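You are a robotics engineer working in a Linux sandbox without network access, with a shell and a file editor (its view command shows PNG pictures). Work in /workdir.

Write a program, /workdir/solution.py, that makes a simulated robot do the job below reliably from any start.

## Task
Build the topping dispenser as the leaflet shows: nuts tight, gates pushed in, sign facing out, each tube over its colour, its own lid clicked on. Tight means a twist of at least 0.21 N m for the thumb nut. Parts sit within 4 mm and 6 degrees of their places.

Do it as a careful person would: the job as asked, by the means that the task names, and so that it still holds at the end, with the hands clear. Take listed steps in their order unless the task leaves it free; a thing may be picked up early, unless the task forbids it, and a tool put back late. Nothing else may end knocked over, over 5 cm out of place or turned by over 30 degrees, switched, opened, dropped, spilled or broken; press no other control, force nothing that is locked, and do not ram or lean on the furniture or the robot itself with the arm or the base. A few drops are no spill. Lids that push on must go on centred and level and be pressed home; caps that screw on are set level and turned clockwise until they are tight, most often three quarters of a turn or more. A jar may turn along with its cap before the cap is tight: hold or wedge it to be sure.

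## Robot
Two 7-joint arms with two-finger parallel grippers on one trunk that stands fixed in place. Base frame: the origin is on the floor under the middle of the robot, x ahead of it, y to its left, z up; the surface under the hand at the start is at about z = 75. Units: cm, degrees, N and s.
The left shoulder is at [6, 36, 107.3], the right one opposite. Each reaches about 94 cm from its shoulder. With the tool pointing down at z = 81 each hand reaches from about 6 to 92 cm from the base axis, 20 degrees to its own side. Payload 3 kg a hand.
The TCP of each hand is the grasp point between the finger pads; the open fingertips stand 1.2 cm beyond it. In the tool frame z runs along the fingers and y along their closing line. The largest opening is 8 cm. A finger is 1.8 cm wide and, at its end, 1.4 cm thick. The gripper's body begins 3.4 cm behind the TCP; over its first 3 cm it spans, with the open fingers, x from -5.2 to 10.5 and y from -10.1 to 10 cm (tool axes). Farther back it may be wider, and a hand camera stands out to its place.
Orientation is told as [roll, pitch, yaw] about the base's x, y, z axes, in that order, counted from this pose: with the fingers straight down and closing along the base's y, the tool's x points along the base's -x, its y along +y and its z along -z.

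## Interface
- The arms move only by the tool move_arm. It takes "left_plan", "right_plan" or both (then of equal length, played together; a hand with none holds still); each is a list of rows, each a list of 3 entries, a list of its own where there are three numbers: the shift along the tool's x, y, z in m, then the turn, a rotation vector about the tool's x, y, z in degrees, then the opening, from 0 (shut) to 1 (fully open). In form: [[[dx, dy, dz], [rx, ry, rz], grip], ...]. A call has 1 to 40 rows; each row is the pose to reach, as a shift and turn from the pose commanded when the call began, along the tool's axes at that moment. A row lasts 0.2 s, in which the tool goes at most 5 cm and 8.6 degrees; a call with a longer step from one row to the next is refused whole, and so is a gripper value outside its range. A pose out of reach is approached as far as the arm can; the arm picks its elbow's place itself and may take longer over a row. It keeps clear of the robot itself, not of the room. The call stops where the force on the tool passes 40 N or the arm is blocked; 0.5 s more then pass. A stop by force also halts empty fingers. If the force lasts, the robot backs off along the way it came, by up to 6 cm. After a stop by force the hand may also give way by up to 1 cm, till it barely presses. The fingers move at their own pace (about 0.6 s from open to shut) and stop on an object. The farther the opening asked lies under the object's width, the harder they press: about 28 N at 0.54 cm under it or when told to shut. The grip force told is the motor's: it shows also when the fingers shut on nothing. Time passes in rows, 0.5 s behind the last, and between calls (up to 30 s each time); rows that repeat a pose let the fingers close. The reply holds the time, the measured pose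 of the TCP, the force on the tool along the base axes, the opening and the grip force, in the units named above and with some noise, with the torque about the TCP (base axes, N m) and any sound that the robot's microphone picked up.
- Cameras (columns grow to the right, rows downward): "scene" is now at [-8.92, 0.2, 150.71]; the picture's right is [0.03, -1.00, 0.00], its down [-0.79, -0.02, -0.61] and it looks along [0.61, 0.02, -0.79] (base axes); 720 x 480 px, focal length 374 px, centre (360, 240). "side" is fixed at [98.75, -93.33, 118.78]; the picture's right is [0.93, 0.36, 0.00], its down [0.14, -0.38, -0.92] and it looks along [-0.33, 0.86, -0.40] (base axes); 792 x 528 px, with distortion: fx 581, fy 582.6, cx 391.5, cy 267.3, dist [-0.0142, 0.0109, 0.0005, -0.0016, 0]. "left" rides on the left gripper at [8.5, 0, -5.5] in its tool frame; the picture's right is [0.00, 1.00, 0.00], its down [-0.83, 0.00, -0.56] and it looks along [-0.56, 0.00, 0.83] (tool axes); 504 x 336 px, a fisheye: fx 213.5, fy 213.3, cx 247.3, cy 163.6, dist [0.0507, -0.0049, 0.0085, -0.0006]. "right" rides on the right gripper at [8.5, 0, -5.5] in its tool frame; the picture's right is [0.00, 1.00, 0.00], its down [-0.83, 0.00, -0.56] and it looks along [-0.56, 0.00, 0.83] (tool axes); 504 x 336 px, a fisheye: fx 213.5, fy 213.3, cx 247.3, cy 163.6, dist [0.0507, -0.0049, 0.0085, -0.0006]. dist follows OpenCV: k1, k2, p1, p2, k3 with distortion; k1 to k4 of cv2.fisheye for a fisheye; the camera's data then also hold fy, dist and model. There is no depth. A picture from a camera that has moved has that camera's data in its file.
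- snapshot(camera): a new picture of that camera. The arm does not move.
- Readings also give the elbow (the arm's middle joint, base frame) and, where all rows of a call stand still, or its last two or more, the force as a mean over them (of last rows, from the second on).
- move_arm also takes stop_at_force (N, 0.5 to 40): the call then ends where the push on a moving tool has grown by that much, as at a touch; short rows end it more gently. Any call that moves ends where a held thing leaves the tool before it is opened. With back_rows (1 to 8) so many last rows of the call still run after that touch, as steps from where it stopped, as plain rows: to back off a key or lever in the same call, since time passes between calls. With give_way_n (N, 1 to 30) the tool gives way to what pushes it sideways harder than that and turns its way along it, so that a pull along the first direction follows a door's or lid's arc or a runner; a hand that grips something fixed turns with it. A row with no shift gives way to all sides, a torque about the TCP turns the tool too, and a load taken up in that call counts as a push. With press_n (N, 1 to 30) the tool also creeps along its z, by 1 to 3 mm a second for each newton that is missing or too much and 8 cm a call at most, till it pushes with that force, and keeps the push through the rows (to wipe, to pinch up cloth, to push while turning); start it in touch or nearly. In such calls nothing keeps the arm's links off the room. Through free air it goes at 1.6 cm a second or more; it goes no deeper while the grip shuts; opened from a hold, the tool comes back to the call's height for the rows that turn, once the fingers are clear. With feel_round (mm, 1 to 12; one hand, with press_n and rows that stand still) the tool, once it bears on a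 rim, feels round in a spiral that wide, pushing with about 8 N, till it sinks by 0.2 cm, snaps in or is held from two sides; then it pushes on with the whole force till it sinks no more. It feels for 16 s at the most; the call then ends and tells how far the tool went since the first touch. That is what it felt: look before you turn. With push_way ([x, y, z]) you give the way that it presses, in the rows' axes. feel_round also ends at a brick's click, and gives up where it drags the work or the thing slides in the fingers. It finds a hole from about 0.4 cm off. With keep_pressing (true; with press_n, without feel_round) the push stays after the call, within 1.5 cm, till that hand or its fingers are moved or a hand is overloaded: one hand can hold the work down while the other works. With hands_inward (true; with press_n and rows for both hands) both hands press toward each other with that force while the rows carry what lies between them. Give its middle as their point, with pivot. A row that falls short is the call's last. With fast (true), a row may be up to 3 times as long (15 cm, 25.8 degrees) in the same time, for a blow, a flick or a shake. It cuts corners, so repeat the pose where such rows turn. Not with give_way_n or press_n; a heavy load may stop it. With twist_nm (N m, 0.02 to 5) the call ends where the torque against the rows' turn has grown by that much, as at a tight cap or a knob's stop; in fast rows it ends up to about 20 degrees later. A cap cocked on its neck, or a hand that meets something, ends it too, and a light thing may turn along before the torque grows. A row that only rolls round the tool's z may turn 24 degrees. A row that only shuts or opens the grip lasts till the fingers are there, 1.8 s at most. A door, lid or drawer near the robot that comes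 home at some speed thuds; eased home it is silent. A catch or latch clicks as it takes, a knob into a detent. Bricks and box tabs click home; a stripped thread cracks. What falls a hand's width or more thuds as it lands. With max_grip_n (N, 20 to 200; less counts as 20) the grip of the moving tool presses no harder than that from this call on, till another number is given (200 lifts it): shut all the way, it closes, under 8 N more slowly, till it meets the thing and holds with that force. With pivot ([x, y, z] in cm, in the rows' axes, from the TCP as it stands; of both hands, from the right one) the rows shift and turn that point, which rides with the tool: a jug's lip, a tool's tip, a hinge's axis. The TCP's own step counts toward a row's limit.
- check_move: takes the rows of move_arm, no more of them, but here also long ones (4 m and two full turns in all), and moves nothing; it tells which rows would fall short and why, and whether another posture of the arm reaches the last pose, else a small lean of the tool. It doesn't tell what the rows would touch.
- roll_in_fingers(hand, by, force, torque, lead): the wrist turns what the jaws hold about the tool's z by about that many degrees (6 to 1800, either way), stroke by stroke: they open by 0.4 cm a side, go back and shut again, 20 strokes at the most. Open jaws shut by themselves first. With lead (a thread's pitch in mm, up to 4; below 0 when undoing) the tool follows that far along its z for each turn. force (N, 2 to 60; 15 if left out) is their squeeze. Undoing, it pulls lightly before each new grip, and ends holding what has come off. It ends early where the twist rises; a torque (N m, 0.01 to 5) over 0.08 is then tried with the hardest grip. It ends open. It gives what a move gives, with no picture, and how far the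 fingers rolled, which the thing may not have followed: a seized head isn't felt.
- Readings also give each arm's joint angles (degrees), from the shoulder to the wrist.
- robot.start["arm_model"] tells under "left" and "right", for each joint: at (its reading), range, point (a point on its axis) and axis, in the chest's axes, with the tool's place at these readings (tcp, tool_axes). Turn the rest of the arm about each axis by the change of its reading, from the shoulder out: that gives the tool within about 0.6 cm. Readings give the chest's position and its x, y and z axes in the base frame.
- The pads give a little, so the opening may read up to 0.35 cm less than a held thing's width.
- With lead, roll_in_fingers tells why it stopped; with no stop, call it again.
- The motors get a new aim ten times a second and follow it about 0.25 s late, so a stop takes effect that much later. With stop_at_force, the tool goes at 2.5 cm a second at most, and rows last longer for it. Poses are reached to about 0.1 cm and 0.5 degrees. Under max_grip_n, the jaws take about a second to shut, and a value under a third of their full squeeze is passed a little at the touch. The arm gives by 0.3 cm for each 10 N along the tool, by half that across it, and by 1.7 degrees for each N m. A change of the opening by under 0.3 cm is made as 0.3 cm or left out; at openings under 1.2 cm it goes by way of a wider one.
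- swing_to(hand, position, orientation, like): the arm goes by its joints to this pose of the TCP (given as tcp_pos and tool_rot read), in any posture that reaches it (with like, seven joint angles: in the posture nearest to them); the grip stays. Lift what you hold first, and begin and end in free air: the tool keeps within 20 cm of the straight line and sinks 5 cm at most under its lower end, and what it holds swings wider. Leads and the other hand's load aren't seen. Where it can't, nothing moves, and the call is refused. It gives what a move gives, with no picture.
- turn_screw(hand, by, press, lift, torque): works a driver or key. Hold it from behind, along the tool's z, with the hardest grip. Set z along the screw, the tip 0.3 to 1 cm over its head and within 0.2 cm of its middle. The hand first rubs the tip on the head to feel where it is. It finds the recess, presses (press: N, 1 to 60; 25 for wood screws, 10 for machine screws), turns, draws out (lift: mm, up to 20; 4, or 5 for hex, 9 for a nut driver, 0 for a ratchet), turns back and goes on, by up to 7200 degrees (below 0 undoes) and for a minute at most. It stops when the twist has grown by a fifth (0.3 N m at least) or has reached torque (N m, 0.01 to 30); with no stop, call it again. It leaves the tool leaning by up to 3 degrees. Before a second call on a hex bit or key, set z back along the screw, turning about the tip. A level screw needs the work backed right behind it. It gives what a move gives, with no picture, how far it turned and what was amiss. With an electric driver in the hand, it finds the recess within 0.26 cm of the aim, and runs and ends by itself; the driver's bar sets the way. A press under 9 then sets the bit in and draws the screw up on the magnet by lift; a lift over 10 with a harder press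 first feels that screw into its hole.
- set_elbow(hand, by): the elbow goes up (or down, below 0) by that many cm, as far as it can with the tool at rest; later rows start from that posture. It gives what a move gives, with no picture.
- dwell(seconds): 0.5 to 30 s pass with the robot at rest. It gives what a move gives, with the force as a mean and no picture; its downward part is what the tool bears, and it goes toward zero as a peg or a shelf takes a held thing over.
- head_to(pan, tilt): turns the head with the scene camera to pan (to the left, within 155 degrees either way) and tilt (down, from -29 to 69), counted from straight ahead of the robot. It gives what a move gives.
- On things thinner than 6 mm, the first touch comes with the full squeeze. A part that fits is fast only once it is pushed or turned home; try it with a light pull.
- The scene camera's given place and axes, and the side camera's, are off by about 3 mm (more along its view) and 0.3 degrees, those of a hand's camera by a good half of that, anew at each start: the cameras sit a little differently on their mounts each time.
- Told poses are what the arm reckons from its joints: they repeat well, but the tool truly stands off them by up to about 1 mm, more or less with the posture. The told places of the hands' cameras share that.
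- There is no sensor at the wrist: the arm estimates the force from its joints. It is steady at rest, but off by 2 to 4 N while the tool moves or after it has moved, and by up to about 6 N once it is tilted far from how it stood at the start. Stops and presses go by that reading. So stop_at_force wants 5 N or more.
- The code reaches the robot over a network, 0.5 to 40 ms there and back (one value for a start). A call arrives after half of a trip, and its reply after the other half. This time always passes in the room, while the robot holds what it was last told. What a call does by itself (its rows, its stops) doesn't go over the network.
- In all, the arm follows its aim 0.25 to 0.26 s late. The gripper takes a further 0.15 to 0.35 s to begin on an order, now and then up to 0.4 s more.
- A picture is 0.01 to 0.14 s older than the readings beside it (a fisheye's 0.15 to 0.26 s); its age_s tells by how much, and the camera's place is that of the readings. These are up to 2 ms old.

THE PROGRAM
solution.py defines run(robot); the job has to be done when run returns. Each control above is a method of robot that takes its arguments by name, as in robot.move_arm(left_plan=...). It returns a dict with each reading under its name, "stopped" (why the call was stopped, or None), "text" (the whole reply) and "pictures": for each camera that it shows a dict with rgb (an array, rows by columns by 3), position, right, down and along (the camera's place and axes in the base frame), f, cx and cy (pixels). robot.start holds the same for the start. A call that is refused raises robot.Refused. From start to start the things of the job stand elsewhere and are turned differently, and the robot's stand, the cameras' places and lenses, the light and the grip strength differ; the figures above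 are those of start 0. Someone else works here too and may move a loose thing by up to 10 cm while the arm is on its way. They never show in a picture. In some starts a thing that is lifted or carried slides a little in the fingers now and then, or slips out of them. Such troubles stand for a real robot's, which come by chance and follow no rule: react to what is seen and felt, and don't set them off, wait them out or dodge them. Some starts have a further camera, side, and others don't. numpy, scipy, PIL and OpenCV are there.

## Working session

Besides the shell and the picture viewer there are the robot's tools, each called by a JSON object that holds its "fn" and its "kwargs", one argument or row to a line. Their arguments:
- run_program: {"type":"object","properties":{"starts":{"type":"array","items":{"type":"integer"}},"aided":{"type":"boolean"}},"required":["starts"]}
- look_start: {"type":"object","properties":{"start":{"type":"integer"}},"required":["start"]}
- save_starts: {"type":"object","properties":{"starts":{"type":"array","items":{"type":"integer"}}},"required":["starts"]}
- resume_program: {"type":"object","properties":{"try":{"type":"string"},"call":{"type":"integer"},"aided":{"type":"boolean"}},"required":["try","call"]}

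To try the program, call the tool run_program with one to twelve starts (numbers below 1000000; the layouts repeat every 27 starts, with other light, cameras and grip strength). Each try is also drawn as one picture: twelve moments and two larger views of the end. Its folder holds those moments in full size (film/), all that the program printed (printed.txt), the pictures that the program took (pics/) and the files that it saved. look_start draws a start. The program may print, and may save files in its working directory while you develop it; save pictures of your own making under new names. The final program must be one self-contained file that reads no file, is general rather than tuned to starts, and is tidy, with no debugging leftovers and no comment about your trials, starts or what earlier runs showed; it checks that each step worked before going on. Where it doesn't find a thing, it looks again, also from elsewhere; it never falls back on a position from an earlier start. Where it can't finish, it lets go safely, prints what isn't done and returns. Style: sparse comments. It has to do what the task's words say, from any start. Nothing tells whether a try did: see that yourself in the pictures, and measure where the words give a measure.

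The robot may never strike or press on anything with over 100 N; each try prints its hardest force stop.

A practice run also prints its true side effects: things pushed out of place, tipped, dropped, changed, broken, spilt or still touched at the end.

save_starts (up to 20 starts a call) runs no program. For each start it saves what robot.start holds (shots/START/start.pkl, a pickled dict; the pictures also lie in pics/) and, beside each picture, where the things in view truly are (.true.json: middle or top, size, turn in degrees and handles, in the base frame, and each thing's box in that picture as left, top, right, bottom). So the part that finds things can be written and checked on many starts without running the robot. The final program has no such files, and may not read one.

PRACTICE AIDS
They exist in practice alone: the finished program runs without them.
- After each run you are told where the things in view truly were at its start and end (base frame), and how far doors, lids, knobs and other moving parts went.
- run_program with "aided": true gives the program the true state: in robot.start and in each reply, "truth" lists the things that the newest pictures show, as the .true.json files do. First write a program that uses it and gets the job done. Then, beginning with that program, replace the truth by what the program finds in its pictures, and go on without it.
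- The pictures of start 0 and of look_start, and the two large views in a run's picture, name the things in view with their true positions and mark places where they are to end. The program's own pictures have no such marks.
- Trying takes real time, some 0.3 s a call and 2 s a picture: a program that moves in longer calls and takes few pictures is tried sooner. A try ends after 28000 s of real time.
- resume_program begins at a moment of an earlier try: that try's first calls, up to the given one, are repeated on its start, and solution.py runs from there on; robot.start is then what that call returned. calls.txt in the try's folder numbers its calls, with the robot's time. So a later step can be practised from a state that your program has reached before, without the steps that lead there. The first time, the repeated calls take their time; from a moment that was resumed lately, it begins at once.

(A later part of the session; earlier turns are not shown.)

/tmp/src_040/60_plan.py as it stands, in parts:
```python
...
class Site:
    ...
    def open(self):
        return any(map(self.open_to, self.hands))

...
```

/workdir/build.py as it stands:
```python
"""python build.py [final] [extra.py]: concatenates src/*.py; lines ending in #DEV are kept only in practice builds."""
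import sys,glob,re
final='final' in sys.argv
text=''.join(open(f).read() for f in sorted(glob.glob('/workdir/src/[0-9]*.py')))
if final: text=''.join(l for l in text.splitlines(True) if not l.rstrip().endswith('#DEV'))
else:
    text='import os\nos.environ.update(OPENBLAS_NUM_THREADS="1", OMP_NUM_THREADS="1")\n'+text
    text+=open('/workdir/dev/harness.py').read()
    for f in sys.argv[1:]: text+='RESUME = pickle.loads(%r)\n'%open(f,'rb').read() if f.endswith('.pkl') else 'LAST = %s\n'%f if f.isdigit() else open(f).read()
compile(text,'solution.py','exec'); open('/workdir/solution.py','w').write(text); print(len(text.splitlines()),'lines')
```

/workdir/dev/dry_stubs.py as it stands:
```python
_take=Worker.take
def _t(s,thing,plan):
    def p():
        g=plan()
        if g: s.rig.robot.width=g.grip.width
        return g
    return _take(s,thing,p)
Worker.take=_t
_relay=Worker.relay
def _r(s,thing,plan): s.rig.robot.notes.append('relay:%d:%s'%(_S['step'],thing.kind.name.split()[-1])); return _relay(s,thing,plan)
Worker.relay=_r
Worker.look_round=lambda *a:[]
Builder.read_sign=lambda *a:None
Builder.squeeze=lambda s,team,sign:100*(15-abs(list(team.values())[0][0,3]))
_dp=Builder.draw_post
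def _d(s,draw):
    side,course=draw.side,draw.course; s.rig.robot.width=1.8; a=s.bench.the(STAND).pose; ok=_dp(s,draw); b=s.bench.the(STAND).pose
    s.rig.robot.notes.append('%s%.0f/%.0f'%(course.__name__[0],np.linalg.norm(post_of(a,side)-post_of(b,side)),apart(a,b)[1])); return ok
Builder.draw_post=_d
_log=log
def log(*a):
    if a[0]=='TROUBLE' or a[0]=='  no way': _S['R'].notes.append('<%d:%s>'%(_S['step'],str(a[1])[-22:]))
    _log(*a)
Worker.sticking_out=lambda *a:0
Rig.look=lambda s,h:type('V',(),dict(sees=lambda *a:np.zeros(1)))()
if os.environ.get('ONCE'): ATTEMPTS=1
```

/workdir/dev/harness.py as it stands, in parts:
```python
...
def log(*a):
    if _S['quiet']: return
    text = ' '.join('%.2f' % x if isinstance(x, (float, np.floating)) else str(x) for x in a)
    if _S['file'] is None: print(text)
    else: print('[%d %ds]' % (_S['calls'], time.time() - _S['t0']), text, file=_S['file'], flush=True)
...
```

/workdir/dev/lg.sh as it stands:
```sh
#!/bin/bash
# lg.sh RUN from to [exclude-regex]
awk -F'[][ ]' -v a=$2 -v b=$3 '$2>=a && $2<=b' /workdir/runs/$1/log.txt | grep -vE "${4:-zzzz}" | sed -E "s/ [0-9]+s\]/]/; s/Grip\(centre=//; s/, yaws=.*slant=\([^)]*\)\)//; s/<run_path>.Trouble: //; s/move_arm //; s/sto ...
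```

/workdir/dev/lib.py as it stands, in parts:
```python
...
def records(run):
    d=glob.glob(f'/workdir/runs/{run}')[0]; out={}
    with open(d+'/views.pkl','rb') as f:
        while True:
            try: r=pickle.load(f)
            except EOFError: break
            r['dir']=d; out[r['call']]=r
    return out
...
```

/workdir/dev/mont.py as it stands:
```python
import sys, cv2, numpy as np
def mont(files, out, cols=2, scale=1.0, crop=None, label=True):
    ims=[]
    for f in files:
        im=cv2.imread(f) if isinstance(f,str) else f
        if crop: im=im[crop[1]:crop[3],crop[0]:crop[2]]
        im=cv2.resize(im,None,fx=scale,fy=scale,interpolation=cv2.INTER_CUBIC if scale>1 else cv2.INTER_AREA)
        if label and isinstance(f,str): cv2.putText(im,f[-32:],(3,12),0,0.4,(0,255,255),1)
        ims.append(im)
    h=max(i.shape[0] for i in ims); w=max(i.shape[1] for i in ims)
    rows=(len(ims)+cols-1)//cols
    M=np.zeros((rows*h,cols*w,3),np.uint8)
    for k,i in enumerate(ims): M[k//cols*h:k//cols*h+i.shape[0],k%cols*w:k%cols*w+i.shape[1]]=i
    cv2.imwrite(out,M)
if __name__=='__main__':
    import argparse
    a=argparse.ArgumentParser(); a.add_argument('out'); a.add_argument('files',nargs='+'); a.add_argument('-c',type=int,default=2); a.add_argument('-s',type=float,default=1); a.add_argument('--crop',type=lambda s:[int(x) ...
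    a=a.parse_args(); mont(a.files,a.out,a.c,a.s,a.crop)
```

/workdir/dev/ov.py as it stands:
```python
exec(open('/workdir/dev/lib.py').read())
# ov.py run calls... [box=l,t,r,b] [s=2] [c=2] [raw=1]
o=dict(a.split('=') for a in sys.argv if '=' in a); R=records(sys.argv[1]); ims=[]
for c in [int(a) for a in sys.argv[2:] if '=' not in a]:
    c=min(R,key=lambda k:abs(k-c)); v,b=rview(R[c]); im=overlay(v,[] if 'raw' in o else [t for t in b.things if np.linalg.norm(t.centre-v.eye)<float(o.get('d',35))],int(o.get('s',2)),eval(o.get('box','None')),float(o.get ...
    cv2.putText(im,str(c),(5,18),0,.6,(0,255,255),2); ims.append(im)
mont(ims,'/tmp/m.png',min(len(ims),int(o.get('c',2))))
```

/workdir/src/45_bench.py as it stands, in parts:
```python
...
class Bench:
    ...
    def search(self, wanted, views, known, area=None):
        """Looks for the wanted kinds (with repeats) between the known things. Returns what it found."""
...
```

```bash
cd /workdir && cat src/50_arm.py
```

```text
# ---------------------------------------------------------------- arms

FINGERS_DOWN = np.diag([-1.0, 1.0, -1.0, 1.0])
UPPER_ARM, FOREARM, FOREARM_KINK = 32.66, 39.28, np.radians(12.1)
WRIST_OFFSET, FLANGE_TO_TCP = 8.8, 21.0
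FOREARM_BALLS = np.array([(0, 0, 5.7), (0, 4, 5.7), (0, 8, 6), (5, 9, 4.8), (10, 8, 4.6), (15, 6.5, 5), (19, 3.5, 6.2),
                          (23, 0, 6.5), (29, 0, 6.5)])  # back from the wrist, toward the side link, radius
ARM_BALLS = 18
JOINT_MARGINS = (8, 8, 8, 2, 8, 8, 6)
RISES = np.array([0, 3, 6, 10, 15, 21, 28])
BULGES = (0, -0.2, 0.2, -0.4, 0.4)
FULLY_OPEN, FINGERTIP = 8.0, 1.2
GENTLE, FIRM = 20, 200
PICTURE_AGE = 0.4


def pointing_down(position, yaw=0.0, pitch=0.0, roll=0.0):
    return shift(*position) @ turn(z=yaw) @ turn(y=pitch) @ turn(x=roll) @ FINGERS_DOWN


def lean_of(tool):
    return 180 - tilt_of(tool)


def balls(points, radius):
    return np.column_stack([points, np.full(len(points), radius)])


@lru_cache(maxsize=None)
def hand_balls(gap):
    """The hand and the last link as balls (x, y, z, radius) in the tool frame."""
    body = [Box(span(2.2), span(10), (-5, -3.5)), Box(span(2.9), span(10), (-10.5, -5.5)),
            Box((-5.1, -3), span(1.5), (-7.7, -4.1)), Box((7.5, 10.4), span(1.4), (-8, -4.7)),
            Box((3, 8), span(1), (-10, -7.5))]
    parts = [balls(solid.skin(1.0), 0.3) for solid in body]
    for side in SIDES:
        for thickness, z in ((1.4, (-0.9, 1.2)), (1.9, (-1.9, -1.3)), (2.5, (-3.4, -2.2))):
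            parts.append(balls(Box(span(0.9), (side * gap / 2, side * (gap / 2 + thickness)), z).skin(0.5), 0))
    parts += [balls([(0, 0, z) for z in (-13, -17, -21, -25)], 5), balls([(-5, 5 * side, -12.6) for side in SIDES], 2.5)]
    return np.vstack(parts)


def coarse(own):
    """Fewer and larger balls for an arm."""
    return np.vstack([own[:-ARM_BALLS:7] + (0, 0, 0, 0.5), own[-ARM_BALLS:]])


def clearance(first, second):
    return (cdist(first[:, :3], second[:, :3]) - first[:, 3:] - second[:, 3]).min()


def over_table(own):
    return (own[:, 2] - own[:, 3]).min() - TABLE_Z


def bulged(path, bulge):
    return [shift(*bulge * np.sin(np.pi * k / len(path))) @ pose for k, pose in enumerate(path, 1)]


class Hand:
    """One arm: its readings, what it holds and where it can go."""

    def __init__(self, rig, name):
        self.rig, self.name = rig, name
        self.side = 1 if name == "left" else -1
        self.shoulder = np.array(rig.reply["chest position"]) + (6, 36 * self.side, 0)
        self.opening = FULLY_OPEN
        picture, told = rig.reply["pictures"][name], np.eye(4)
        told[:3] = np.column_stack([picture[key] for key in ("right", "down", "along", "position")])
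        self.mount = inverse(self.pose) @ told
        self.grey = self.load = self.hold = self.grip = None
        self.failures, self.alone = [], {self: np.eye(4)}
        self.model = {key: np.array(value, float) for key, value in rig.robot.start["arm_model"][name].items()}

    def reading(self, key):
        return np.array(self.rig.reply[f"{self.name}_{key}"], float)

    @property
    def pose(self):
        roll, pitch, yaw = self.reading("tool_rot")
        return pointing_down(self.reading("tcp_pos"), yaw, pitch, roll)

    @property
    def gap(self):
        return float(self.reading("finger_gap"))

    @property
    def rest(self):
        outward = self.side * self.rig.bench.table.pose[1, 3] + TABLE_HALF[1] - 16
        return pointing_down((46, self.side * np.clip(outward, 37, 50), 112))

    def posture(self, pose):
        """The joint angles with the elbow up, the slack to their limits, and the elbow, wrist and forearm axis."""
        along = pose[:3, 2]
        flange = pose[:3, 3] - FLANGE_TO_TCP * along
        crank = unit((flange - self.shoulder) * (1, 1, 0))
        for _ in range(3):
            offset = flange - WRIST_OFFSET * crank - self.shoulder
            reach, out = np.linalg.norm(offset), unit(offset * (1, 1, 0))
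            corner = np.arccos(np.clip((FOREARM ** 2 + reach ** 2 - UPPER_ARM ** 2) / (2 * FOREARM * reach), -1, 1))
            dip = corner - np.arcsin(offset[2] / reach)
            bend = np.arctan2(-along[2], along @ out) - dip - FOREARM_KINK
            slope = dip + FOREARM_KINK + min(bend - 0.2, 0)
            forearm = np.cos(slope) * out - np.sin(slope) * UP
            crank = unit(forearm - along * (forearm @ along))
        wrist = self.shoulder + offset
        elbow = wrist + FOREARM * (np.sin(dip) * UP - np.cos(dip) * out)
        left = np.array([-out[1], out[0], 0])
        lift = np.degrees(np.arctan2((elbow - self.shoulder) @ out, elbow[2] - self.shoulder[2])) - 14.6
        twist = np.degrees(np.arctan2(along @ left, -along @ (np.sin(slope) * out + np.cos(slope) * UP)))
        roll = np.degrees(np.arctan2(-crank @ pose[:3, 1], -crank @ pose[:3, 0]))
        joints = [-self.side * np.degrees(np.arctan2(out[1], out[0])), lift, 0, 90 + np.degrees(slope) - lift,
                  -self.side * twist, np.degrees(np.arccos(forearm @ along)), wrapped(self.side * roll + 45) - 45]
        slack = min(71.7 - reach, reach - 23.5, (np.degrees(bend) - 10) / 3, (80 - abs(twist)) / 5,
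                    (140 - joints[5]) / 3, (154 - abs(joints[6] + 45)) / 4)
        return joints, slack, (elbow, wrist, forearm)

    def slack(self, pose):
        return self.posture(pose)[1]

    def chain(self, joints):
        """The tool's pose, and a point and the axis of each joint."""
        frame, points, axes = shift(*self.rig.reply["chest position"]), [], []
        for point, axis, angle in zip(self.model["point"], self.model["axis"], joints - self.model["at"]):
            points.append(apply(frame, point))
            axes.append(frame[:3, :3] @ axis)
            frame = frame @ shift(*point) @ turn(*axis * angle) @ shift(*-point)
        tool = shift(*self.model["tcp"])
        tool[:3, :3] = self.model["tool_axes"].T
        return frame @ tool, np.array(points), np.array(axes)

    def follow(self, path):
        """The arm's places along a path as the robot's least joint motion leads it, or None near a limit.

        At a joint's limit the robot would throw its elbow aside.
        """
        joints, arms = self.reading("joint angles"), []
        if max(apart(self.pose, path[0])) > 10:
            joints = np.array(self.posture(path[0])[0])
        low, high = self.model["range"].T
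        margins = np.minimum(JOINT_MARGINS, np.minimum(joints - low, high - joints) - 1.5).clip(-0.5)
        for pose in path:
            for _ in range(2 if arms else 6):
                tool, points, axes = self.chain(joints)
                jacobian = np.vstack([np.radians(np.cross(axes, tool[:3, 3] - points)).T, axes.T])
                joints = joints + jacobian.T @ np.linalg.solve(jacobian @ jacobian.T + 1e-4 * np.eye(6),
                                                               difference(tool, pose))
            if (np.minimum(joints - low, high - joints) < margins).any():
                return None
            arms.append((points[3], points[4], axes[4] * np.sign(axes[4] @ (points[4] - points[3]))))
        return arms

    def balls(self, pose, gap, arm=None):
        elbow, wrist, forearm = arm or self.posture(pose)[2]
        aside = self.side * unit(np.cross(pose[:3, 2], forearm))
        link = np.column_stack([wrist + FOREARM_BALLS[:, :2] @ [-forearm, aside], FOREARM_BALLS[:, 2]])
        hand = hand_balls(round(gap, 1)).copy()
        hand[:, :3] = apply(pose, hand[:, :3])
        return np.vstack([hand, link, balls(elbow + np.outer((-5, 0, 5), unit(np.cross(wrist - elbow, forearm))), 7.3)])


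class Passage:
    """A frame's way to a goal. The team tells where each tool is in that frame, and the hold where the load is."""

    def __init__(self, rig, team, start, goal, load, hold):
        self.rig, self.team, self.start, self.goal = rig, team, start, goal
        carried = [load, *rig.bench.riders(load)] if load else []
        self.things = [rig.bench.wall, *rig.bench.others(*carried)]
        self.least_slack = min(0, self.slack(start) - 0.2, self.slack(goal) - 0.2)
        self.cargo, self.lowest = np.zeros((0, 3)), TABLE_Z + 14.5
        if load:
            skins = [apply(hold @ inverse(load.pose), thing.surface(300)) for thing in carried]
            self.cargo = np.vstack(skins)
            hang = max(pose[2, 3] - apply(pose, self.cargo)[:, 2].min() for pose in (start, goal))
            self.lowest = TABLE_Z + 2 + max(hang, np.ptp(apply(start, skins[0])[:, 2]) - 0.3 if len(team) == 1 else 0)

    def slack(self, pose):
        return min(hand.slack(pose @ offset) for hand, offset in self.team.items())

    def room(self, pose, arms=(None, None), level=True):
        tools = {hand: pose @ offset for hand, offset in self.team.items()}
        own = [hand.balls(tools[hand], max(hand.gap, hand.opening), arm) + (0, 0, 0, 0.01 * level)
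               for hand, arm in zip(tools, arms)]
        own.append(balls(apply(pose, self.cargo), 0.01))
        return min(*self.rig.rooms(np.vstack(own), self.things), self.rig.arms_apart(tools))

    def passes(self, before, pose, arms, need, level):
        space, midway = self.room(pose, arms, level), nudged(before, difference(before, pose) / 2)
        return space > need and (space == 3 or self.room(midway, arms, level) > need)

    def free(self, up, across, down):
        path = [self.start] + up + across + down
        if min(map(self.slack, path)) <= self.least_slack:
            return False
        arms = [hand.follow([pose @ offset for pose in path]) for hand, offset in self.team.items()]
        if not all(arms):
            return False
        states = list(zip(path, zip(*arms)))
        aloft = min(self.room(*states[k]) for k in (len(up), -len(down) - 1))
        needs = ([(min(0.2, self.room(*states[0], False) - 0.3), False)] * len(up)
                 + [(np.clip(aloft - 0.3, 0.2, 1.2), True)] * len(across)
                 + [(np.clip(self.room(*states[-1], False) - 0.3, 0, 0.2), False)] * len(down))
        return all(self.passes(before, *state, *need) for before, state, need in zip(path, states[1:], needs))

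    def rise(self, pose, height):
        way = between(pose, raised(pose, max(height - pose[2, 3], 0)), 2.6 / len(self.team), 7)
        return list(itertools.takewhile(lambda each: self.slack(each) > self.least_slack + 0.1, [pose] + way))

    def level_way(self):
        """A way up, across and down that keeps clear of everything, or None."""
        home, pace = np.mean([hand.shoulder[:2] for hand in self.team], axis=0) * 0.6 + (56, 0), 1 / len(self.team)
        for detour, height, long_way in itertools.product((0, 0.4, 1), self.lowest + RISES, (0, 1)):
            up, down = self.rise(self.start, height), self.rise(self.goal, height)[::-1]
            across = between(up[-1], down[0], (2.8 if detour else 3.8) * pace, 7.5 * pace, long_way)
            if detour:
                bulge = ((*home, height) - across[len(across) // 2][:3, 3]) * (detour, detour, 1)
                across = bulged(across + across[-1:] * int(np.linalg.norm(bulge) * 2 - len(across)), bulge)
            if self.free(up[1:], across, down[1:]):
                return up[1:] + across + down[1:]
        return None

    def floor(self, pose):
        """The least height at which a pose has room, also for a load that has slid down a little."""
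        need = min(self.room(pose) - 0.3, 2.2)
        lower = (raised(pose, height - pose[2, 3]) for height in np.arange(self.lowest, pose[2, 3], 1.5))
        height = next((low for low in lower if self.slack(low) > self.least_slack and self.room(low) > need), pose)[2, 3]
        return min(height + min((height - self.lowest) / 4, 1.5), pose[2, 3])

    def sagging(self, track):
        """The way up, across and down under a level track that rises as late and sinks as early as it can."""
        heights = np.array([self.start[2, 3], *map(self.floor, track), self.goal[2, 3]])
        heights = np.minimum(np.maximum.accumulate(heights), np.maximum.accumulate(heights[::-1])[::-1])
        corners = [raised(pose, height - pose[2, 3]) for pose, height in zip(track, heights[1:])]
        return (through([self.start, corners[0]], 2.6, 7), through(corners, 0.6, 1.1)[::-7][::-1],
                through([corners[-1], self.goal], 2.6, 7))

    def hazard(self, path):
        edges = sum(not on_table(self.rig.bench.table, pose[:3, 3], 8) for pose in path)
        return 3 * edges + sum(np.clip(pose[2, 3] - self.lowest, 0.3, 8) for pose in path)

    def low_way(self):
        """A way on which the load would have little to fall and is off the table's edges, or None."""
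        path = self.level_way()
        if path is None:
            return None
        top, aside = max(pose[2, 3] for pose in path), np.cross(UP, (self.goal - self.start)[:3, 3])
        level = [raised(pose, top - pose[2, 3]) for pose in [self.start] + path]
        track = through(level, 2, 4)
        ways = [self.sagging(level[:1] + bulged(track, share * aside)) for share in BULGES if track and top > self.lowest + 2]
        return next((sum(way, []) for way in sorted(ways, key=lambda way: self.hazard(sum(way, []))) if self.free(*way)), path)


class Rig:
    """The robot: its plain moves, its pictures and its ways round the things on the bench."""

    def __init__(self, robot):
        self.robot, self.reply = robot, dict(robot.start)
        self.hands = [Hand(self, "left"), Hand(self, "right")]
        self.bench, self.lost, self.heard = None, [], ""

    def other(self, hand):
        return self.hands[hand is self.hands[0]]

    def call(self, control, **arguments):
        try:
            reply = getattr(self.robot, control)(**arguments)
        except self.robot.Refused as refusal:
            raise Trouble(f"{control} was refused: {refusal}") from None
        self.reply.update(reply)
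        self.heard += "".join(line for line in reply["text"].splitlines() if line.startswith("heard"))
        for hand in self.hands:
            if hand.load:
                self.bench.relocate(hand.load, hand.pose @ hand.hold)
        return reply

    def plans(self, paths):
        length, plans = max(map(len, paths.values())), {}
        for hand, path in paths.items():
            back = inverse(hand.pose)
            steps = [back @ path[min(k, len(path) - 1)] for k in range(length)]
            plans[f"{hand.name}_plan"] = [[(step[:3, 3] / 100).tolist(), rotvec(step).tolist(),
                                           float(np.clip(hand.opening / FULLY_OPEN, 0, 1))] for step in steps]
        return plans

    def safe(self, hand, path, room):
        """Whether a path keeps the joints off their limits and the arm off the tall things."""
        arms = hand.follow(path)
        if not arms or not self.bench:
            return bool(arms)
        rooms = [self.rooms(hand.balls(pose, 0, arm)[-ARM_BALLS:], self.bench.tall).min() for pose, arm in zip(path, arms)]
        return min(rooms) > min(room, rooms[0] - 0.2)

    def play(self, paths, **options):
        """Runs the hands along their paths. Tells whether a touch that was asked for has ended the move."""
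        for hand, path in paths.items():
            if not self.safe(hand, [hand.pose] + path, 0.2):
                self.raise_elbow(hand, 0)
                if not self.safe(hand, [hand.pose] + path, -0.4):
                    hand.failures.append(path[-1])
                    raise Trouble("a move wouldn't be safe for the arm")
        for first in range(0, max(map(len, paths.values())), 40):
            part = {hand: path[first:first + 40] or [hand.pose] for hand, path in paths.items()}
            reply = self.call("move_arm", **self.plans(part), **options)
            stopped = reply["stopped"]
            for hand in paths:
                if hand.load and (hand.gap < 0.35 * hand.grip.width or "left the tool" in (stopped or "")):
                    self.bench.drop(hand.load)
                    self.lost.append(hand.load)
                    hand.load = None
                    raise Trouble(f"the {self.lost[-1].kind.name} has slipped")
            if "out of reach" in reply["text"]:
                raise Trouble("a pose was out of reach")
            if stopped and not options:
                raise Trouble(f"a move was stopped: {stopped}")
            if stopped:
                return True
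        return False

    def move(self, hand, goal, step=2.5, **options):
        return self.play({hand: between(hand.pose, goal, step, 7)}, **options)

    def settle_at(self, hand, goal, points=((0, 0, 0),), way=UP):
        """Moves to a pose, and again till some points in the tool frame are on their lines along the way."""
        for tolerance in (0.05, 0.05, 0.06, 0.07, 0.08, 0.1):
            self.move(hand, goal)
            error = np.linalg.norm(np.cross(apply(hand.pose, points) - apply(goal, points), way), axis=1).max()
            if error < tolerance:
                break
        if tolerance > 0.07: log("   settle", tolerance, error)  #DEV

    def set_jaws(self, hand, opening, squeeze=FIRM):
        hand.opening = min(opening, FULLY_OPEN)
        self.play({hand: [hand.pose] * 3}, max_grip_n=squeeze)

    def carry(self, team, path, **options):
        return self.play({hand: [pose @ offset for pose in path] for hand, offset in team.items()}, **options)

    def look(self, hand):
        time.sleep(PICTURE_AGE)
        picture = self.call("snapshot", camera=hand.name)["pictures"][hand.name]
        view = View(picture, hand.pose, hand.mount, hand.gap, hand.grey)
        view.carried = [(hand.load.kind.shape, hand.load.pose)] if hand.load else []
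        return view

    def rooms(self, own, things):
        """The distances of some balls, up to 3 cm, from each thing. Those of the fingers count threefold."""
        rooms = np.full(len(things), 3.0)
        for k, thing in enumerate(things):
            offsets = own[:, :3] - thing.centre
            near = own[np.einsum("ij,ij->i", offsets, offsets) < (thing.kind.shape.radius + own[:, 3] + 3) ** 2]
            if len(near):
                rooms[k] = ((thing.distance(near[:, :3]) - near[:, 3]) * np.where(near[:, 3], 1, 3)).min(initial=3)
        return rooms

    def free_above(self, own, things, room):
        """Whether some balls have room on their way straight up."""
        return all(self.rooms(own + (0, 0, height, 0), things).min() > room for height in spread(0, 12, 1.2))

    def arms_apart(self, poses):
        return clearance(*[coarse(hand.balls(poses.get(hand, hand.pose), hand.opening)) for hand in self.hands])

    def route(self, team, start, goal, load=None, hold=np.eye(4)):
        return Passage(self, team, start, goal, load, hold).level_way()

    def stops(self, hand, start, goal, load=None, hold=np.eye(4)):
        """The poses at which a hand halts on its way to a goal, to bring its elbow up again, or None."""
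        for stops in ([goal], [raised(goal, 11), goal], [raised(start, 11), raised(goal, 11), goal], [hand.rest, goal]):
            if all(hand.slack(stop) > 0 for stop in stops[:-1]) and all(
                    self.route(hand.alone, *leg, load, hold) for leg in zip([start] + stops, stops)):
                return stops
        return None

    def raise_elbow(self, hand, tolerance=0.7):
        upright = hand.posture(hand.pose)[2]
        if (upright[0][2] - hand.chain(hand.reading("joint angles"))[1][3, 2] > tolerance
                and self.rooms(hand.balls(hand.pose, 0)[-ARM_BALLS:], [self.bench.wall, *self.bench.things]).min() > 0.5):
            self.call("set_elbow", hand=hand.name, by=15)
            log("   elbow", hand.chain(hand.reading("joint angles"))[1][3] - upright[0], hand.reading("joint angles"))  #DEV

    def travel(self, hand, goal, opening=None):
        self.raise_elbow(hand)
        for stop in self.stops(hand, hand.pose, goal, hand.load, hand.hold) or [goal]:
            passage = Passage(self, hand.alone, hand.pose, stop, hand.load, hand.hold)
            path = passage.low_way() if hand.load else passage.level_way()
            if hand.load and path: log("  carry", [int(p[2, 3] - passage.lowest + 0.5) for p in path], [int(p[2, 3] - passage.lowest + 0.5) for p in passage.level_way()] if _S["file"] is None else "")  #DEV
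            if path is None:
                raise Trouble(f"the {hand.name} hand has no free way")
            self.play({hand: path + [stop]})
            self.raise_elbow(hand)
        if opening not in (None, hand.opening):
            self.set_jaws(hand, opening)

    def park(self, hand):
        if max(apart(hand.pose, hand.rest)) > 3:
            self.travel(hand, hand.rest)
        if np.abs(hand.reading("joint angles") - hand.posture(hand.rest)[0]).max() > 15:
            self.straighten(hand, hand.rest[:3, 3])

    def straighten(self, hand, position):
        """Points the tool straight down in free air, with the elbow up."""
        self.call("swing_to", hand=hand.name, position=position.tolist(), orientation=[0, 0, 0],
                  like=[float(angle) for angle in hand.posture(pointing_down(position))[0]])

    def make_ready(self, hand):
        """Gets the other arm out of the way, and straightens this one if its elbow has wandered."""
        self.park(self.other(hand))
        if abs(hand.reading("joint angles")[2]) > 25:
            self.park(hand)
```

```bash
cd /workdir && python build.py && (time NOSAVE=1 timeout 500 python dev/dry.py 3 2>&1 | tail -8); grep -h "take bridge" runs/03[79]_*/log.txt runs/040_*/log.txt | head -3; grep -h -A12 "take bridge" runs/039_start122/log.txt | cut -c1-220 | head -40
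```

```text
2927 lines
3 ok calls 533 rows 4003 168s t5/0 s17/32 relay:12:gate relay:13:gate relay:21:holder !7:bridge-1.6 !8:bridge-1.6 !12:valve body-0.6 !13:valve body-0.6 !14:valve body-0.4
[34 296s]  take bridge (57.56 2.97 75.00|89.8 t0.0) right Grip(centre=(0, 0, 2.46), width=5.54, yaws=(90, 270), cost=2.46, play=0.66, pitches=(-180, 180), rough=False, slant=(0, 0, 0)) lean 0 3.61
[198 686s]  take bridge (80.25 -45.01 75.00|0.0 t0.0) right Grip(centre=(0, 0, 1.4), width=5.6, yaws=(0,), cost=0.0, play=1.6, pitches=(-180, 180), rough=False, slant=(0, 0, 0)) lean 0 0.58
[176 664s]  take bridge (50.15 8.40 75.00|83.1 t0.0) left Grip(centre=(0, 0, 2.6), width=5.54, yaws=(90, 270), cost=2.6, play=0.66, pitches=(-180, 180), rough=False, slant=(0, 0, 0)) lean 10 3.47
[225 715s]  take bridge (48.88 8.49 75.00|86.7 t0.0) left Grip(centre=(0, 0, 2.7), width=5.54, yaws=(90, 270), cost=2.7, play=0.66, pitches=(-180, 180), rough=False, slant=(0, 0, 0)) lean 15 4.22
[228 724s]   refit bridge (48.76 8.55 75.00|86.8 t0.0) [-0.12  0.06  0.    0.    0.    0.05] 0.54
[230 727s]   refit bridge (48.78 8.60 75.00|86.8 t0.0) [0.02 0.05 0.   0.   0.   0.06] 0.53
[231 728s]     move_arm {'max_grip_n': 200} left [48.76, 8.48, 80.18] F [1.4, 0.5, -2.2] T [0.11, 0.14, -0.01] gap 6.19 left joints allow a turn about the tool's z of: [270.0, -130.0]
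[233 729s]     move_arm {'stop_at_force': 6} left [48.78, 8.61, 77.69] F [2.1, -0.4, 2.0] T [0.07, 0.02, -0.1] gap 6.19 left joints allow a turn about the tool's z of: [270.0, -130.0]
[235 732s]     move_arm {'max_grip_n': 200} left [48.77, 8.64, 77.67] F [2.9, -0.3, 1.0] T [0.09, 0.21, 0.01] gap 5.65 left joints allow a turn about the tool's z of: [270.0, -130.0]
[235 732s]   gripped 5.65 34.0 [ 2.9 -0.3  1. ] [-0.01  0.04 -0.03  0.19 -0.01  0.12]
[237 734s]     set_elbow {'hand': 'left', 'by': 15} left [48.78, 8.59, 79.76] F [0.6, 0.2, -0.6] T [-0.04, -0.02, -0.09] gap 5.65 left hand out of reach, approached as far as the arm can: row 1
[237 734s]    elbow [ 1.17  1.73 -0.18] [ 22.1  27.1   8.7 125.    4.5  41.8  23.1]
[240 740s]   hold [0.04 0.03] 0.54 SLID [-0.02 -0.02  0.11 -0.   -0.5  -0.  ] 0.56 SLID [-0.08 -0.01  0.16  0.04  0.08  0.07] 0.55 SLID [-0.08 -0.01  0.17  0.04  0.04  0.07] 0.50 SLID [ -1.7   -0.16   2.02   1.31 -20.53 
[240 741s]   refit stand (62.42 5.45 75.00|86.7 t0.0) [ 0. -0.  0.  0.  0.  0.] 0.53
[242 745s]   hold [-0.04 -0.02] 0.68 gap 5.65
[242 745s]   refit stand (62.42 5.45 75.00|86.7 t0.0) [ 0. -0.  0.  0.  0.  0.] 0.53
real	2m48.447s
user	2m43.630s
sys	0m4.742s
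```

```bash
cd /workdir && cat > /tmp/bs.py <<'E'
import re,glob,collections
out=collections.defaultdict(list)
for f in sorted(glob.glob('runs/0[234]*/log.txt')):
    L=open(f).read().splitlines()
    for i,l in enumerate(L):
        m=re.search(r'take bridge .*centre=\(([-\d.]+), [-\d.]+, ([\d.]+)\).*lean (\d+)',l)
        if not m: continue
        F=[];res='?'
        for k in L[i+1:i+40]:
            if ' take ' in k: break
            g=re.search(r'(left|right) \[[^\]]*\] F \[([^\]]*)\]',k)
            if g: F.append(max(abs(float(x)) for x in g.group(2).split(',')))
            if 'gripped' in k: res='g'+k.split('gripped')[1].split()[0]; break
            if 'TROUBLE' in k: res='T:'+k.split('TROUBLE')[1][:30]; break
        out[(float(m.group(2)),int(m.group(3)))].append((f[5:-8],round(max(F or [0])),res))
for k in sorted(out):
    v=out[k]; print(k,len(v),sorted(x[1] for x in v)[-8:],[x for x in v if x[1]>12 or x[2][0]!='g'])
E
python /tmp/bs.py; W=200 dev/lg.sh 040_start8 350 362
```

```text
(1.4, 0) 15 [2, 2, 2, 2, 2, 2, 3, 5] [('040_start9', 2, '?')]
(1.7, 0) 1 [1] []
(1.7, 10) 2 [3, 3] []
(2.46, 0) 17 [2, 3, 3, 3, 3, 4, 4, 6] [('040_start8', 3, 'T: a move was stopped: stopped i'), ('040_start8', 3, 'T: a move was stopped: stopped i'), ('040_start8', 4, 'T: a move was stopped: stopped i')]
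(2.6, 10) 30 [3, 3, 3, 4, 4, 4, 5, 5] [('037_start116', 2, '?'), ('040_start8', 4, 'T: a move was stopped: stopped i')]
(2.7, 10) 1 [3] []
(2.7, 15) 17 [2, 2, 2, 3, 3, 3, 3, 5] [('037_start116', 2, 'T: <run_path>.Trouble: the finge'), ('040_start16', 1, 'T: the fingers met something ove'), ('040_start16', 2, 'T: the fingers met something ove')]
(2.7, 20) 8 [0, 2, 2, 2, 3, 3, 4, 5] [('020_start10', 0, '?'), ('040_start16', 2, 'T: the fingers met something ove'), ('040_start16', 2, 'T: the fingers met something ove')]
[350] seated [ 0.05 0.14 0.17 1.29 -0.58 -0. ] 0.58
[350] STEP 6 bridge
[350] take bridge (49.72 7.65 75.00|86.5 t0.0) left (0, 0, 2.6), width=5.54 lean 10 3.57
[354] refit bridge (49.67 7.62 75.00|86.4 t0.0) [-0.04 -0.03 0. 0. 0. -0.09] 0.53
[356] refit bridge (49.65 7.58 75.00|86.5 t0.0) [-0.02 -0.04 0. 0. 0. 0.1 ] 0.52
[359] {stop: 6} left [49.68, 7.54, 77.65] F [-1.3, 0.6, 3.9] gap 6.20 
[360] {} left [49.67, 7.55, 77.61] F [-0.5, 0.9, 3.1] gap 6.19 stops so far: 1, the hardest at 40 N | stopped in row 1 (left hand): the force on the tool passed its limit at 40 N (the readings are fro
[360] TROUBLE a move was stopped: stopped in row 1 (left hand): the force on the tool passed its limit at 40 N (the readings are from after the stop); the commanded pose is now the measured one
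[361] {max_grip_n: 200} left [49.67, 7.55, 77.61] F [-0.6, 1.1, 2.9] gap 6.20 stops so far: 1, the hardest at 40 N
```

```bash
cd /workdir && W=230 dev/lg.sh 040_start3 590 606; python dev/mv.py 3:598-603:67.2,29.6,77 r=14 n=4; ls runs/040_start3/*.pkl | tail -4
```

```text
[593] refit valve body (57.99 31.24 75.65|-90.0 t0.0) [-0.28 -0.06 0. 0. 0. -0.43] 0.66
[593] tilted (67.12 29.58 74.90|-136.1 t2.2) 0.54
[593] searched thumb nut [65.63 25.98 86.99] [((67.15 29.60 75.00|0.0 t0.0), 0.53), ((60.63 21.56 78.43|79.8 t90.0), 0.43), ((62.23 21.29 77.00|0.0 t0.0), 0.43), ((66.21 25.95 86.11|75.0 t0.1), 0.04), ((66.21 25.95 86.11|75.0 t0.1
[593] take thumb nut (67.15 29.60 75.00|0.0 t0.0) left (0, 0, 1.6), width=2.95 lean 20 11.09
[596] swing_to {hand: left, position: [46.0, 50.0, 112.0], orientation: [0, 0, 0], like: [-19.28, -23.68, 0.0, 135.38, -0.0, 68.3, -19.28]} left [45.98, 50.0, 111.97] F [-0.9, 1.0, 0.3] gap 7.98 
[598] refit valve body (58.04 31.29 75.65|-89.7 t0.0) [0.06 0.05 0. 0. 0. 0.31] 0.59
[598] refit thumb nut (67.19 29.60 75.00|0.0 t0.0) [ 0.04 -0. 0. 0. 0. 0.01] 0.62
[600] refit valve body (58.01 31.30 75.65|-89.7 t0.0) [-0.04 0.01 0. 0. 0. 0.03] 0.42
[600] refit thumb nut (67.18 29.57 75.00|0.0 t0.0) [-0.01 -0.02 0. 0. 0. 0. ] 0.66
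[603] {stop: 6} left [67.25, 29.62, 79.44] F [1.6, 3.7, -0.4] gap 4.59 stopped in row 3 (left hand): the force on the tool changed by as much as was asked; the commanded pose now lies on the rows line, as far along as the tool got
[603] TROUBLE the fingers met something over the thumb nut
runs/040_start3/state_20.pkl
runs/040_start3/state_21.pkl
runs/040_start3/state_22.pkl
runs/040_start3/views.pkl
```

View /tmp/m.png

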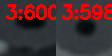

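```bash
cd /workdir && W=200 dev/lg.sh 040_start3 601 603; W=200 dev/lg.sh 040_start3 620 660 'refit|tilted|searched|elbow' | head -40;  W=200 dev/lg.sh 040_start8 360 460 'refit|tilted|searched|elbow' | grep -E "take|stop|TROUB|gripped" | head -30; sed -n 1,60p dev/lib.py | cut -c1-200
```

```text
[603] {stop: 6} left [67.25, 29.62, 79.44] F [1.6, 3.7, -0.4] gap 4.59 stopped in row 3 (left hand): the force on the tool changed by as much as was asked; the commanded pose now lies on the rows line
[603] TROUBLE the fingers met something over the thumb nut
[621] take thumb nut (67.20 29.58 75.00|0.0 t0.0) left (0, 0, 1.6), width=2.95 lean 20 17.27
[628] {stop: 6} left [67.34, 29.63, 79.48] F [1.0, 1.6, -1.1] gap 4.59 stopped in row 3 (left hand): the force on the tool changed by as much as was asked; the commanded pose now lies on the rows line
[628] TROUBLE the fingers met something over the thumb nut
[646] take thumb nut (67.20 29.58 75.00|0.0 t0.0) left (0, 0, 1.6), width=2.95 lean 20 23.16
[653] {stop: 6} left [67.27, 29.61, 79.47] F [2.9, 2.8, 1.0] gap 4.59 stopped in row 2 (left hand): the force on the tool changed by as much as was asked; the commanded pose now lies on the rows line,
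[653] TROUBLE the fingers met something over the thumb nut
[653] GAVEUP the fingers met something over the thumb nut
[654] STEP 9 valve body
[654] take valve body (83.05 40.74 75.00|-111.8 t0.0) left (0, 0, 3.7), width=5.0 lean 0 -2.03
[360] {} left [49.67, 7.55, 77.61] F [-0.5, 0.9, 3.1] gap 6.19 stops so far: 1, the hardest at 40 N | stopped in row 1 (left hand): the force on the tool passed its limit at 40 N (the readings are fro
[360] TROUBLE a move was stopped: stopped in row 1 (left hand): the force on the tool passed its limit at 40 N (the readings are from after the stop); the commanded pose is now the measured one
[361] {max_grip_n: 200} left [49.67, 7.55, 77.61] F [-0.6, 1.1, 2.9] gap 6.20 stops so far: 1, the hardest at 40 N
[363] {max_grip_n: 200} right [46.0, -36.99, 111.98] F [-0.6, -0.1, -1.5] gap 6.03 stops so far: 1, the hardest at 40 N
[367] {max_grip_n: 200} left [61.84, 6.66, 95.01] F [-2.0, -1.5, 1.0] gap 8.00 stops so far: 1, the hardest at 40 N
[372] take bridge (49.65 7.58 75.00|86.5 t0.0) left (0, 0, 2.6), width=5.54 lean 10 3.60
[377] {max_grip_n: 200} left [49.68, 7.59, 80.12] F [1.0, -0.1, 3.3] gap 6.20 stops so far: 1, the hardest at 40 N
[379] {stop: 6} left [49.72, 7.64, 77.61] F [0.6, 0.3, 1.9] gap 6.20 stops so far: 1, the hardest at 40 N
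[381] {max_grip_n: 200} left [49.71, 7.64, 77.59] F [0.2, 1.8, 2.1] gap 5.66 stops so far: 1, the hardest at 40 N
[381] gripped 5.66 35.9 [0.2 1.8 2.1] [ 0.01 0.01 -0.01 -0.2 0.01 -0. ]
[383] {} left [56.77, 6.97, 92.0] F [-0.9, 0.5, 1.4] gap 0.00 stops so far: 1, the hardest at 40 N | stopped in row 6 (left hand): the held thing left the tool; the commanded pose is now the measured 
[383] TROUBLE the bridge has slipped
[384] {max_grip_n: 200} left [56.78, 6.92, 92.03] F [-0.4, 0.8, 1.1] gap 1.00 stops so far: 1, the hardest at 40 N
[386] {max_grip_n: 200} right [45.99, -37.0, 112.06] F [-0.2, 0.8, -1.7] gap 6.03 stops so far: 1, the hardest at 40 N
[390] {max_grip_n: 200} left [61.85, 6.62, 95.0] F [-2.1, 1.0, 4.0] gap 8.00 stops so far: 1, the hardest at 40 N
[401] take bridge (53.44 6.95 75.00|90.0 t0.0) left (0, 0, 2.46), width=5.54 lean 0 3.40
[406] {max_grip_n: 200} left [53.4, 6.78, 80.05] F [-0.2, 1.5, 2.7] gap 6.19 stops so far: 1, the hardest at 40 N
[407] {} left [53.53, 6.68, 78.73] F [-1.7, 1.2, 2.7] gap 6.19 stops so far: 2, the hardest at 40 N | stopped in row 1 (left hand): the force on the tool passed its limit at 40 N (the readings are fro
[407] TROUBLE a move was stopped: stopped in row 1 (left hand): the force on the tool passed its limit at 40 N (the readings are from after the stop); the commanded pose is now the measured one
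[408] {max_grip_n: 200} left [53.55, 6.7, 78.73] F [-1.3, 1.2, 2.4] gap 6.19 stops so far: 2, the hardest at 40 N
[410] {max_grip_n: 200} right [46.01, -36.98, 112.0] F [-0.5, 1.0, -1.4] gap 6.03 stops so far: 2, the hardest at 40 N
[415] {max_grip_n: 200} left [61.77, 6.56, 95.05] F [-1.9, 2.3, -0.1] gap 8.00 stops so far: 2, the hardest at 40 N
[420] take bridge (53.52 6.72 75.00|90.0 t0.0) left (0, 0, 2.46), width=5.54 lean 0 3.40
[425] {max_grip_n: 200} left [53.48, 6.32, 79.99] F [0.8, 2.5, 1.6] gap 6.19 stops so far: 2, the hardest at 40 N
[426] {} left [53.47, 6.3, 79.11] F [-1.9, 0.4, 3.1] gap 6.19 stops so far: 3, the hardest at 61 N | stopped in row 1 (left hand): the force on the tool passed its limit at 61 N (the readings are from
[426] TROUBLE a move was stopped: stopped in row 1 (left hand): the force on the tool passed its limit at 61 N (the readings are from after the stop); the commanded pose is now the measured one
[427] {max_grip_n: 200} left [53.48, 6.29, 79.11] F [-1.6, 0.3, 2.5] gap 6.19 stops so far: 3, the hardest at 61 N
[429] {max_grip_n: 200} right [45.98, -36.96, 112.04] F [-0.6, -0.4, -1.7] gap 6.03 stops so far: 3, the hardest at 61 N
[433] {max_grip_n: 200} left [61.83, 6.47, 95.01] F [-0.6, 0.8, 1.3] gap 8.00 stops so far: 3, the hardest at 61 N
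[438] take bridge (53.48 6.29 75.00|89.7 t0.0) left (0, 0, 2.46), width=5.54 lean 0 3.40
import os; os.environ.update(OPENBLAS_NUM_THREADS="1")
import sys,glob,json,time; sys.path.insert(0,'/workdir/dev')
from cam import load
from mont import mont
for _f in sorted(glob.glob('/workdir/src/[0-9]*.py')): exec(compile(open(_f).read(),_f,'exec'))
exec(open('/workdir/dev/harness.py').read())
NAMES={'dispenser stand':STAND,'crumb tray':TRAY,'dispenser bridge':BRIDGE,'topping sign':SIGN,'topping cup':CUP,'valve body':VALVE,'slide gate':GATE,'chocolate chip tube':TUBE,'sprinkle tube':TUBE,'p
def truth(s):
    th=[]
    for f in sorted(glob.glob(f'/workdir/shots/{s}/pics/*.true.json')):
        for t in json.load(open(f))['things']:
            if not any(u['name']==t['name'] and u.get('centre')==t.get('centre') for u in th): th.append(t)
    return th
MOUNT=shift(8.5,0,-5.5)@turn(y=-34.2)@turn(z=90)
def fview(f,gap=8.):
    p=load(f); told=np.eye(4); told[:3]=np.column_stack([p[k] for k in("right","down","along","position")])
    m=shift(*([-.11,-.03,.03] if 'left' in f else [.04,.02,.06]))@MOUNT
    v=View(p,told@inverse(m),m,gap); v.name=f; return v
def sviews(s):
    vs=[fview(f) for f in sorted(glob.glob(f'/workdir/runs/008_start{s}/pics/*t.png')+glob.glob(f'/workdir/runs/01[01]_start{s}/pics/*t.png')) if '000_' not in f]
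    for h in('left','right'):
        own=[v for v in vs if h in v.name]; align_with_fingertips(own); g=np.median([v.grey for v in own],0)
        for v in own: v.grey=g
    return vs
SS=(0,1,2,4,5,9,12,14,18,21,23,26)
def bench(s): return undump(pickle.load(open(f'/workdir/benches/{s}.pkl','rb')))
COL={'stand':(0,0,0),'crumb tray':(150,150,150),'bridge':(60,150,200),'cup':(200,200,200),'thumb nut':(40,40,40),'valve body':(200,120,80),'slide gate':(0,120,255),'tube':(160,60,160),'brown lid':(30,
def plot(b,title='',k=3.6,ghosts=()):
    c=b.table.pose[:2,3]; W,H=int(128*k),int(86*k); im=np.full((H,W,3),255,'u1')
    px=lambda p:np.round(np.stack([W/2-(p[...,1]-c[1])*k,H/2-(p[...,0]-c[0])*k],-1)).astype('i4')
    for t in [b.table,b.wall]+b.every(EASEL_FOOT)+[t for t in b.things if t.kind is not EASEL_FOOT]:
        for h in t.kind.shape.hulls: cv2.fillConvexPoly(im,cv2.convexHull(px(apply(t.pose,h))),COL.get(t.kind.name,(0,0,220)))
        if t.kind is STAND: cv2.line(im,*map(tuple,px(apply(t.pose,[(-9,-5,0),(9,-5,0)])).tolist()),(255,255,255),1)
    for t in ghosts: cv2.polylines(im,[cv2.convexHull(px(apply(t.pose,t.kind.shape.hulls[0])))],True,(0,0,255))
    for y in(-36,36): cv2.circle(im,tuple(px(np.array([6,y])).tolist()),int(80*k),(255,180,180))
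    cv2.putText(im,str(title),(20,18),0,.6,(0,0,255),2); return im
class FakeRobot:
    Refused=KeyError
    def __init__(s): s.start=pickle.load(open('/workdir/shots/0/start.pkl','rb'))
def offline(b):
    rig=Rig(FakeRobot()); rig.bench=b
    for h in rig.hands: rig.reply[h.name+'_tcp_pos']=h.rest[:3,3].tolist(); rig.reply[h.name+'_tool_rot']=[0,0,0]
    return rig,Planner(rig)
def records(run):
    d=glob.glob(f'/workdir/runs/{run}')[0]; out={}
    with open(d+'/views.pkl','rb') as f:
        while True:
            try: r=pickle.load(f)
            except EOFError: break
            r['dir']=d; out[r['call']]=r
    return out
def unpickled(f):
    with open(f,'rb') as f:
        while True:
            try: yield pickle.load(f)
            except EOFError: return
@lru_cache(3)
def _jpgs(f): return dict(unpickled(f))
def rview(r):
    p=dict(_jpgs(r['dir']+'/jpg_%02d.pkl'%(r['call']//100))[r['call']]); p['rgb']=cv2.imdecode(np.frombuffer(p['jpg'],'u1'),1)[...,::-1]
```

```bash
cd /workdir && sed -n 60,100p dev/lib.py | cut -c1-260; grep -n "^603\b\|^ *603" runs/040_start3/calls.txt | cut -c1-400; cat > /tmp/d.py <<'E'
exec(open('dev/lib.py').read())
R=records('040_start3'); r=R[600]; print(r.keys())
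E
python /tmp/d.py; python dev/ov.py 040_start3 598 600 s=2
```

```text
    p=dict(_jpgs(r['dir']+'/jpg_%02d.pkl'%(r['call']//100))[r['call']]); p['rgb']=cv2.imdecode(np.frombuffer(p['jpg'],'u1'),1)[...,::-1]
    v=View(p,r['tool'],r['mount'],r['gap'],r['grey']); v.truth=p['truth']
    return v,(undump(r['things']) if r['things'] else None)
def grid(v,pose,axis,at,a0,a1,b0,b1,s,gamma=1.,tick=1.):
    i,j={'z':(0,1),'y':(0,2),'x':(1,2)}[axis]; a,b=np.meshgrid(np.arange(a0,a1,1/s),np.arange(b1,b0,-1/s)); Q=np.full(a.shape+(3,),float(at)); Q[...,i]=a; Q[...,j]=b
    im=cv2.remap(v.rgb[...,::-1].copy(),v.project(apply(pose,Q)).astype('f4'),None,cv2.INTER_CUBIC); im=(255*np.clip(im/255,0,1)**gamma).astype('u1')
    A,B=[np.arange(np.ceil(l/tick)*tick,h,tick) for l,h in((a0,a1),(b0,b1))]
    for a in A:
        for b in B: cv2.circle(im,(int(round((a-a0)*s)),int(round((b1-b)*s))),1,(0,0,255),-1)
        cv2.putText(im,'%g'%a,(int((a-a0)*s)-4,10),0,0.35,(0,0,255))
    for b in B: cv2.putText(im,'%g'%b,(0,int((b1-b)*s)+3),0,0.35,(0,0,255))
    return im
def builder(f):
    b=Builder(FakeRobot()); st=pickle.load(open('/workdir/runs/'+f+'.pkl','rb')); restore(b,st)
    for h in b.rig.hands: b.rig.reply.update({h.name+'_tcp_pos':h.rest[:3,3].tolist(),h.name+'_tool_rot':[0,0,0],h.name+'_joint angles':h.posture(h.rest)[0]})
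    b.rig.reply.update(st.get('reply',{})); return b
def why(S,n=6):
    """best near-misses of a site"""
    rig=S.rig; out=[]
    for p,g,h in itertools.product(PITCHES,S.grips,rig.hands):
        for y in g.yaws if g.pitches[0]<=p<=g.pitches[1] else ():
            for sy in S.turns:
                t=sy@tool_on_part(g,y,p)
                if lean_of(t)>S.most_lean+3 or h.slack(t)<-3: continue
                own=h.balls(t,g.width+g.play); r=rig.rooms(own,S.things); o=rig.other(h); ap=rig.rooms(np.vstack([coarse(own)+(0,0,z,0) for z in range(0,26,3)]),rig.bench.tall)
                m={'slack':h.slack(t)-.4,'slack12':h.slack(raised(t,12))-.4,'table':over_table(own)-.1,'self':rig.rooms(own,[S.part])[0]-.1,S.things[r.argmin()].kind.name:r.min()-.35,'arms':rig.arms_apart({h:raised(t,12),o:o.rest})-3,'app_'+rig.bench.tall[ap.a
                out.append((-sum(min(v,0) for v in m.values()),'%s %s y%d p%d lean%.0f yaw%.0f '%(h.name,np.round(g.centre,1),y,p,lean_of(t),yaw_of(t))+' '.join('%s%.1f'%kv for kv in m.items() if kv[1]<0)))
    print(S.part.kind.name,P(S.part.pose),sum(o[0]==0 for o in out),'open'); [print('  ',o[1]) for o in sorted(out)[:n]]
603:603 1488.8 s move_arm
dict_keys(['call', 'pic', 'hand', 'tool', 'mount', 'gap', 'grey', 'things', 'dir'])
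```

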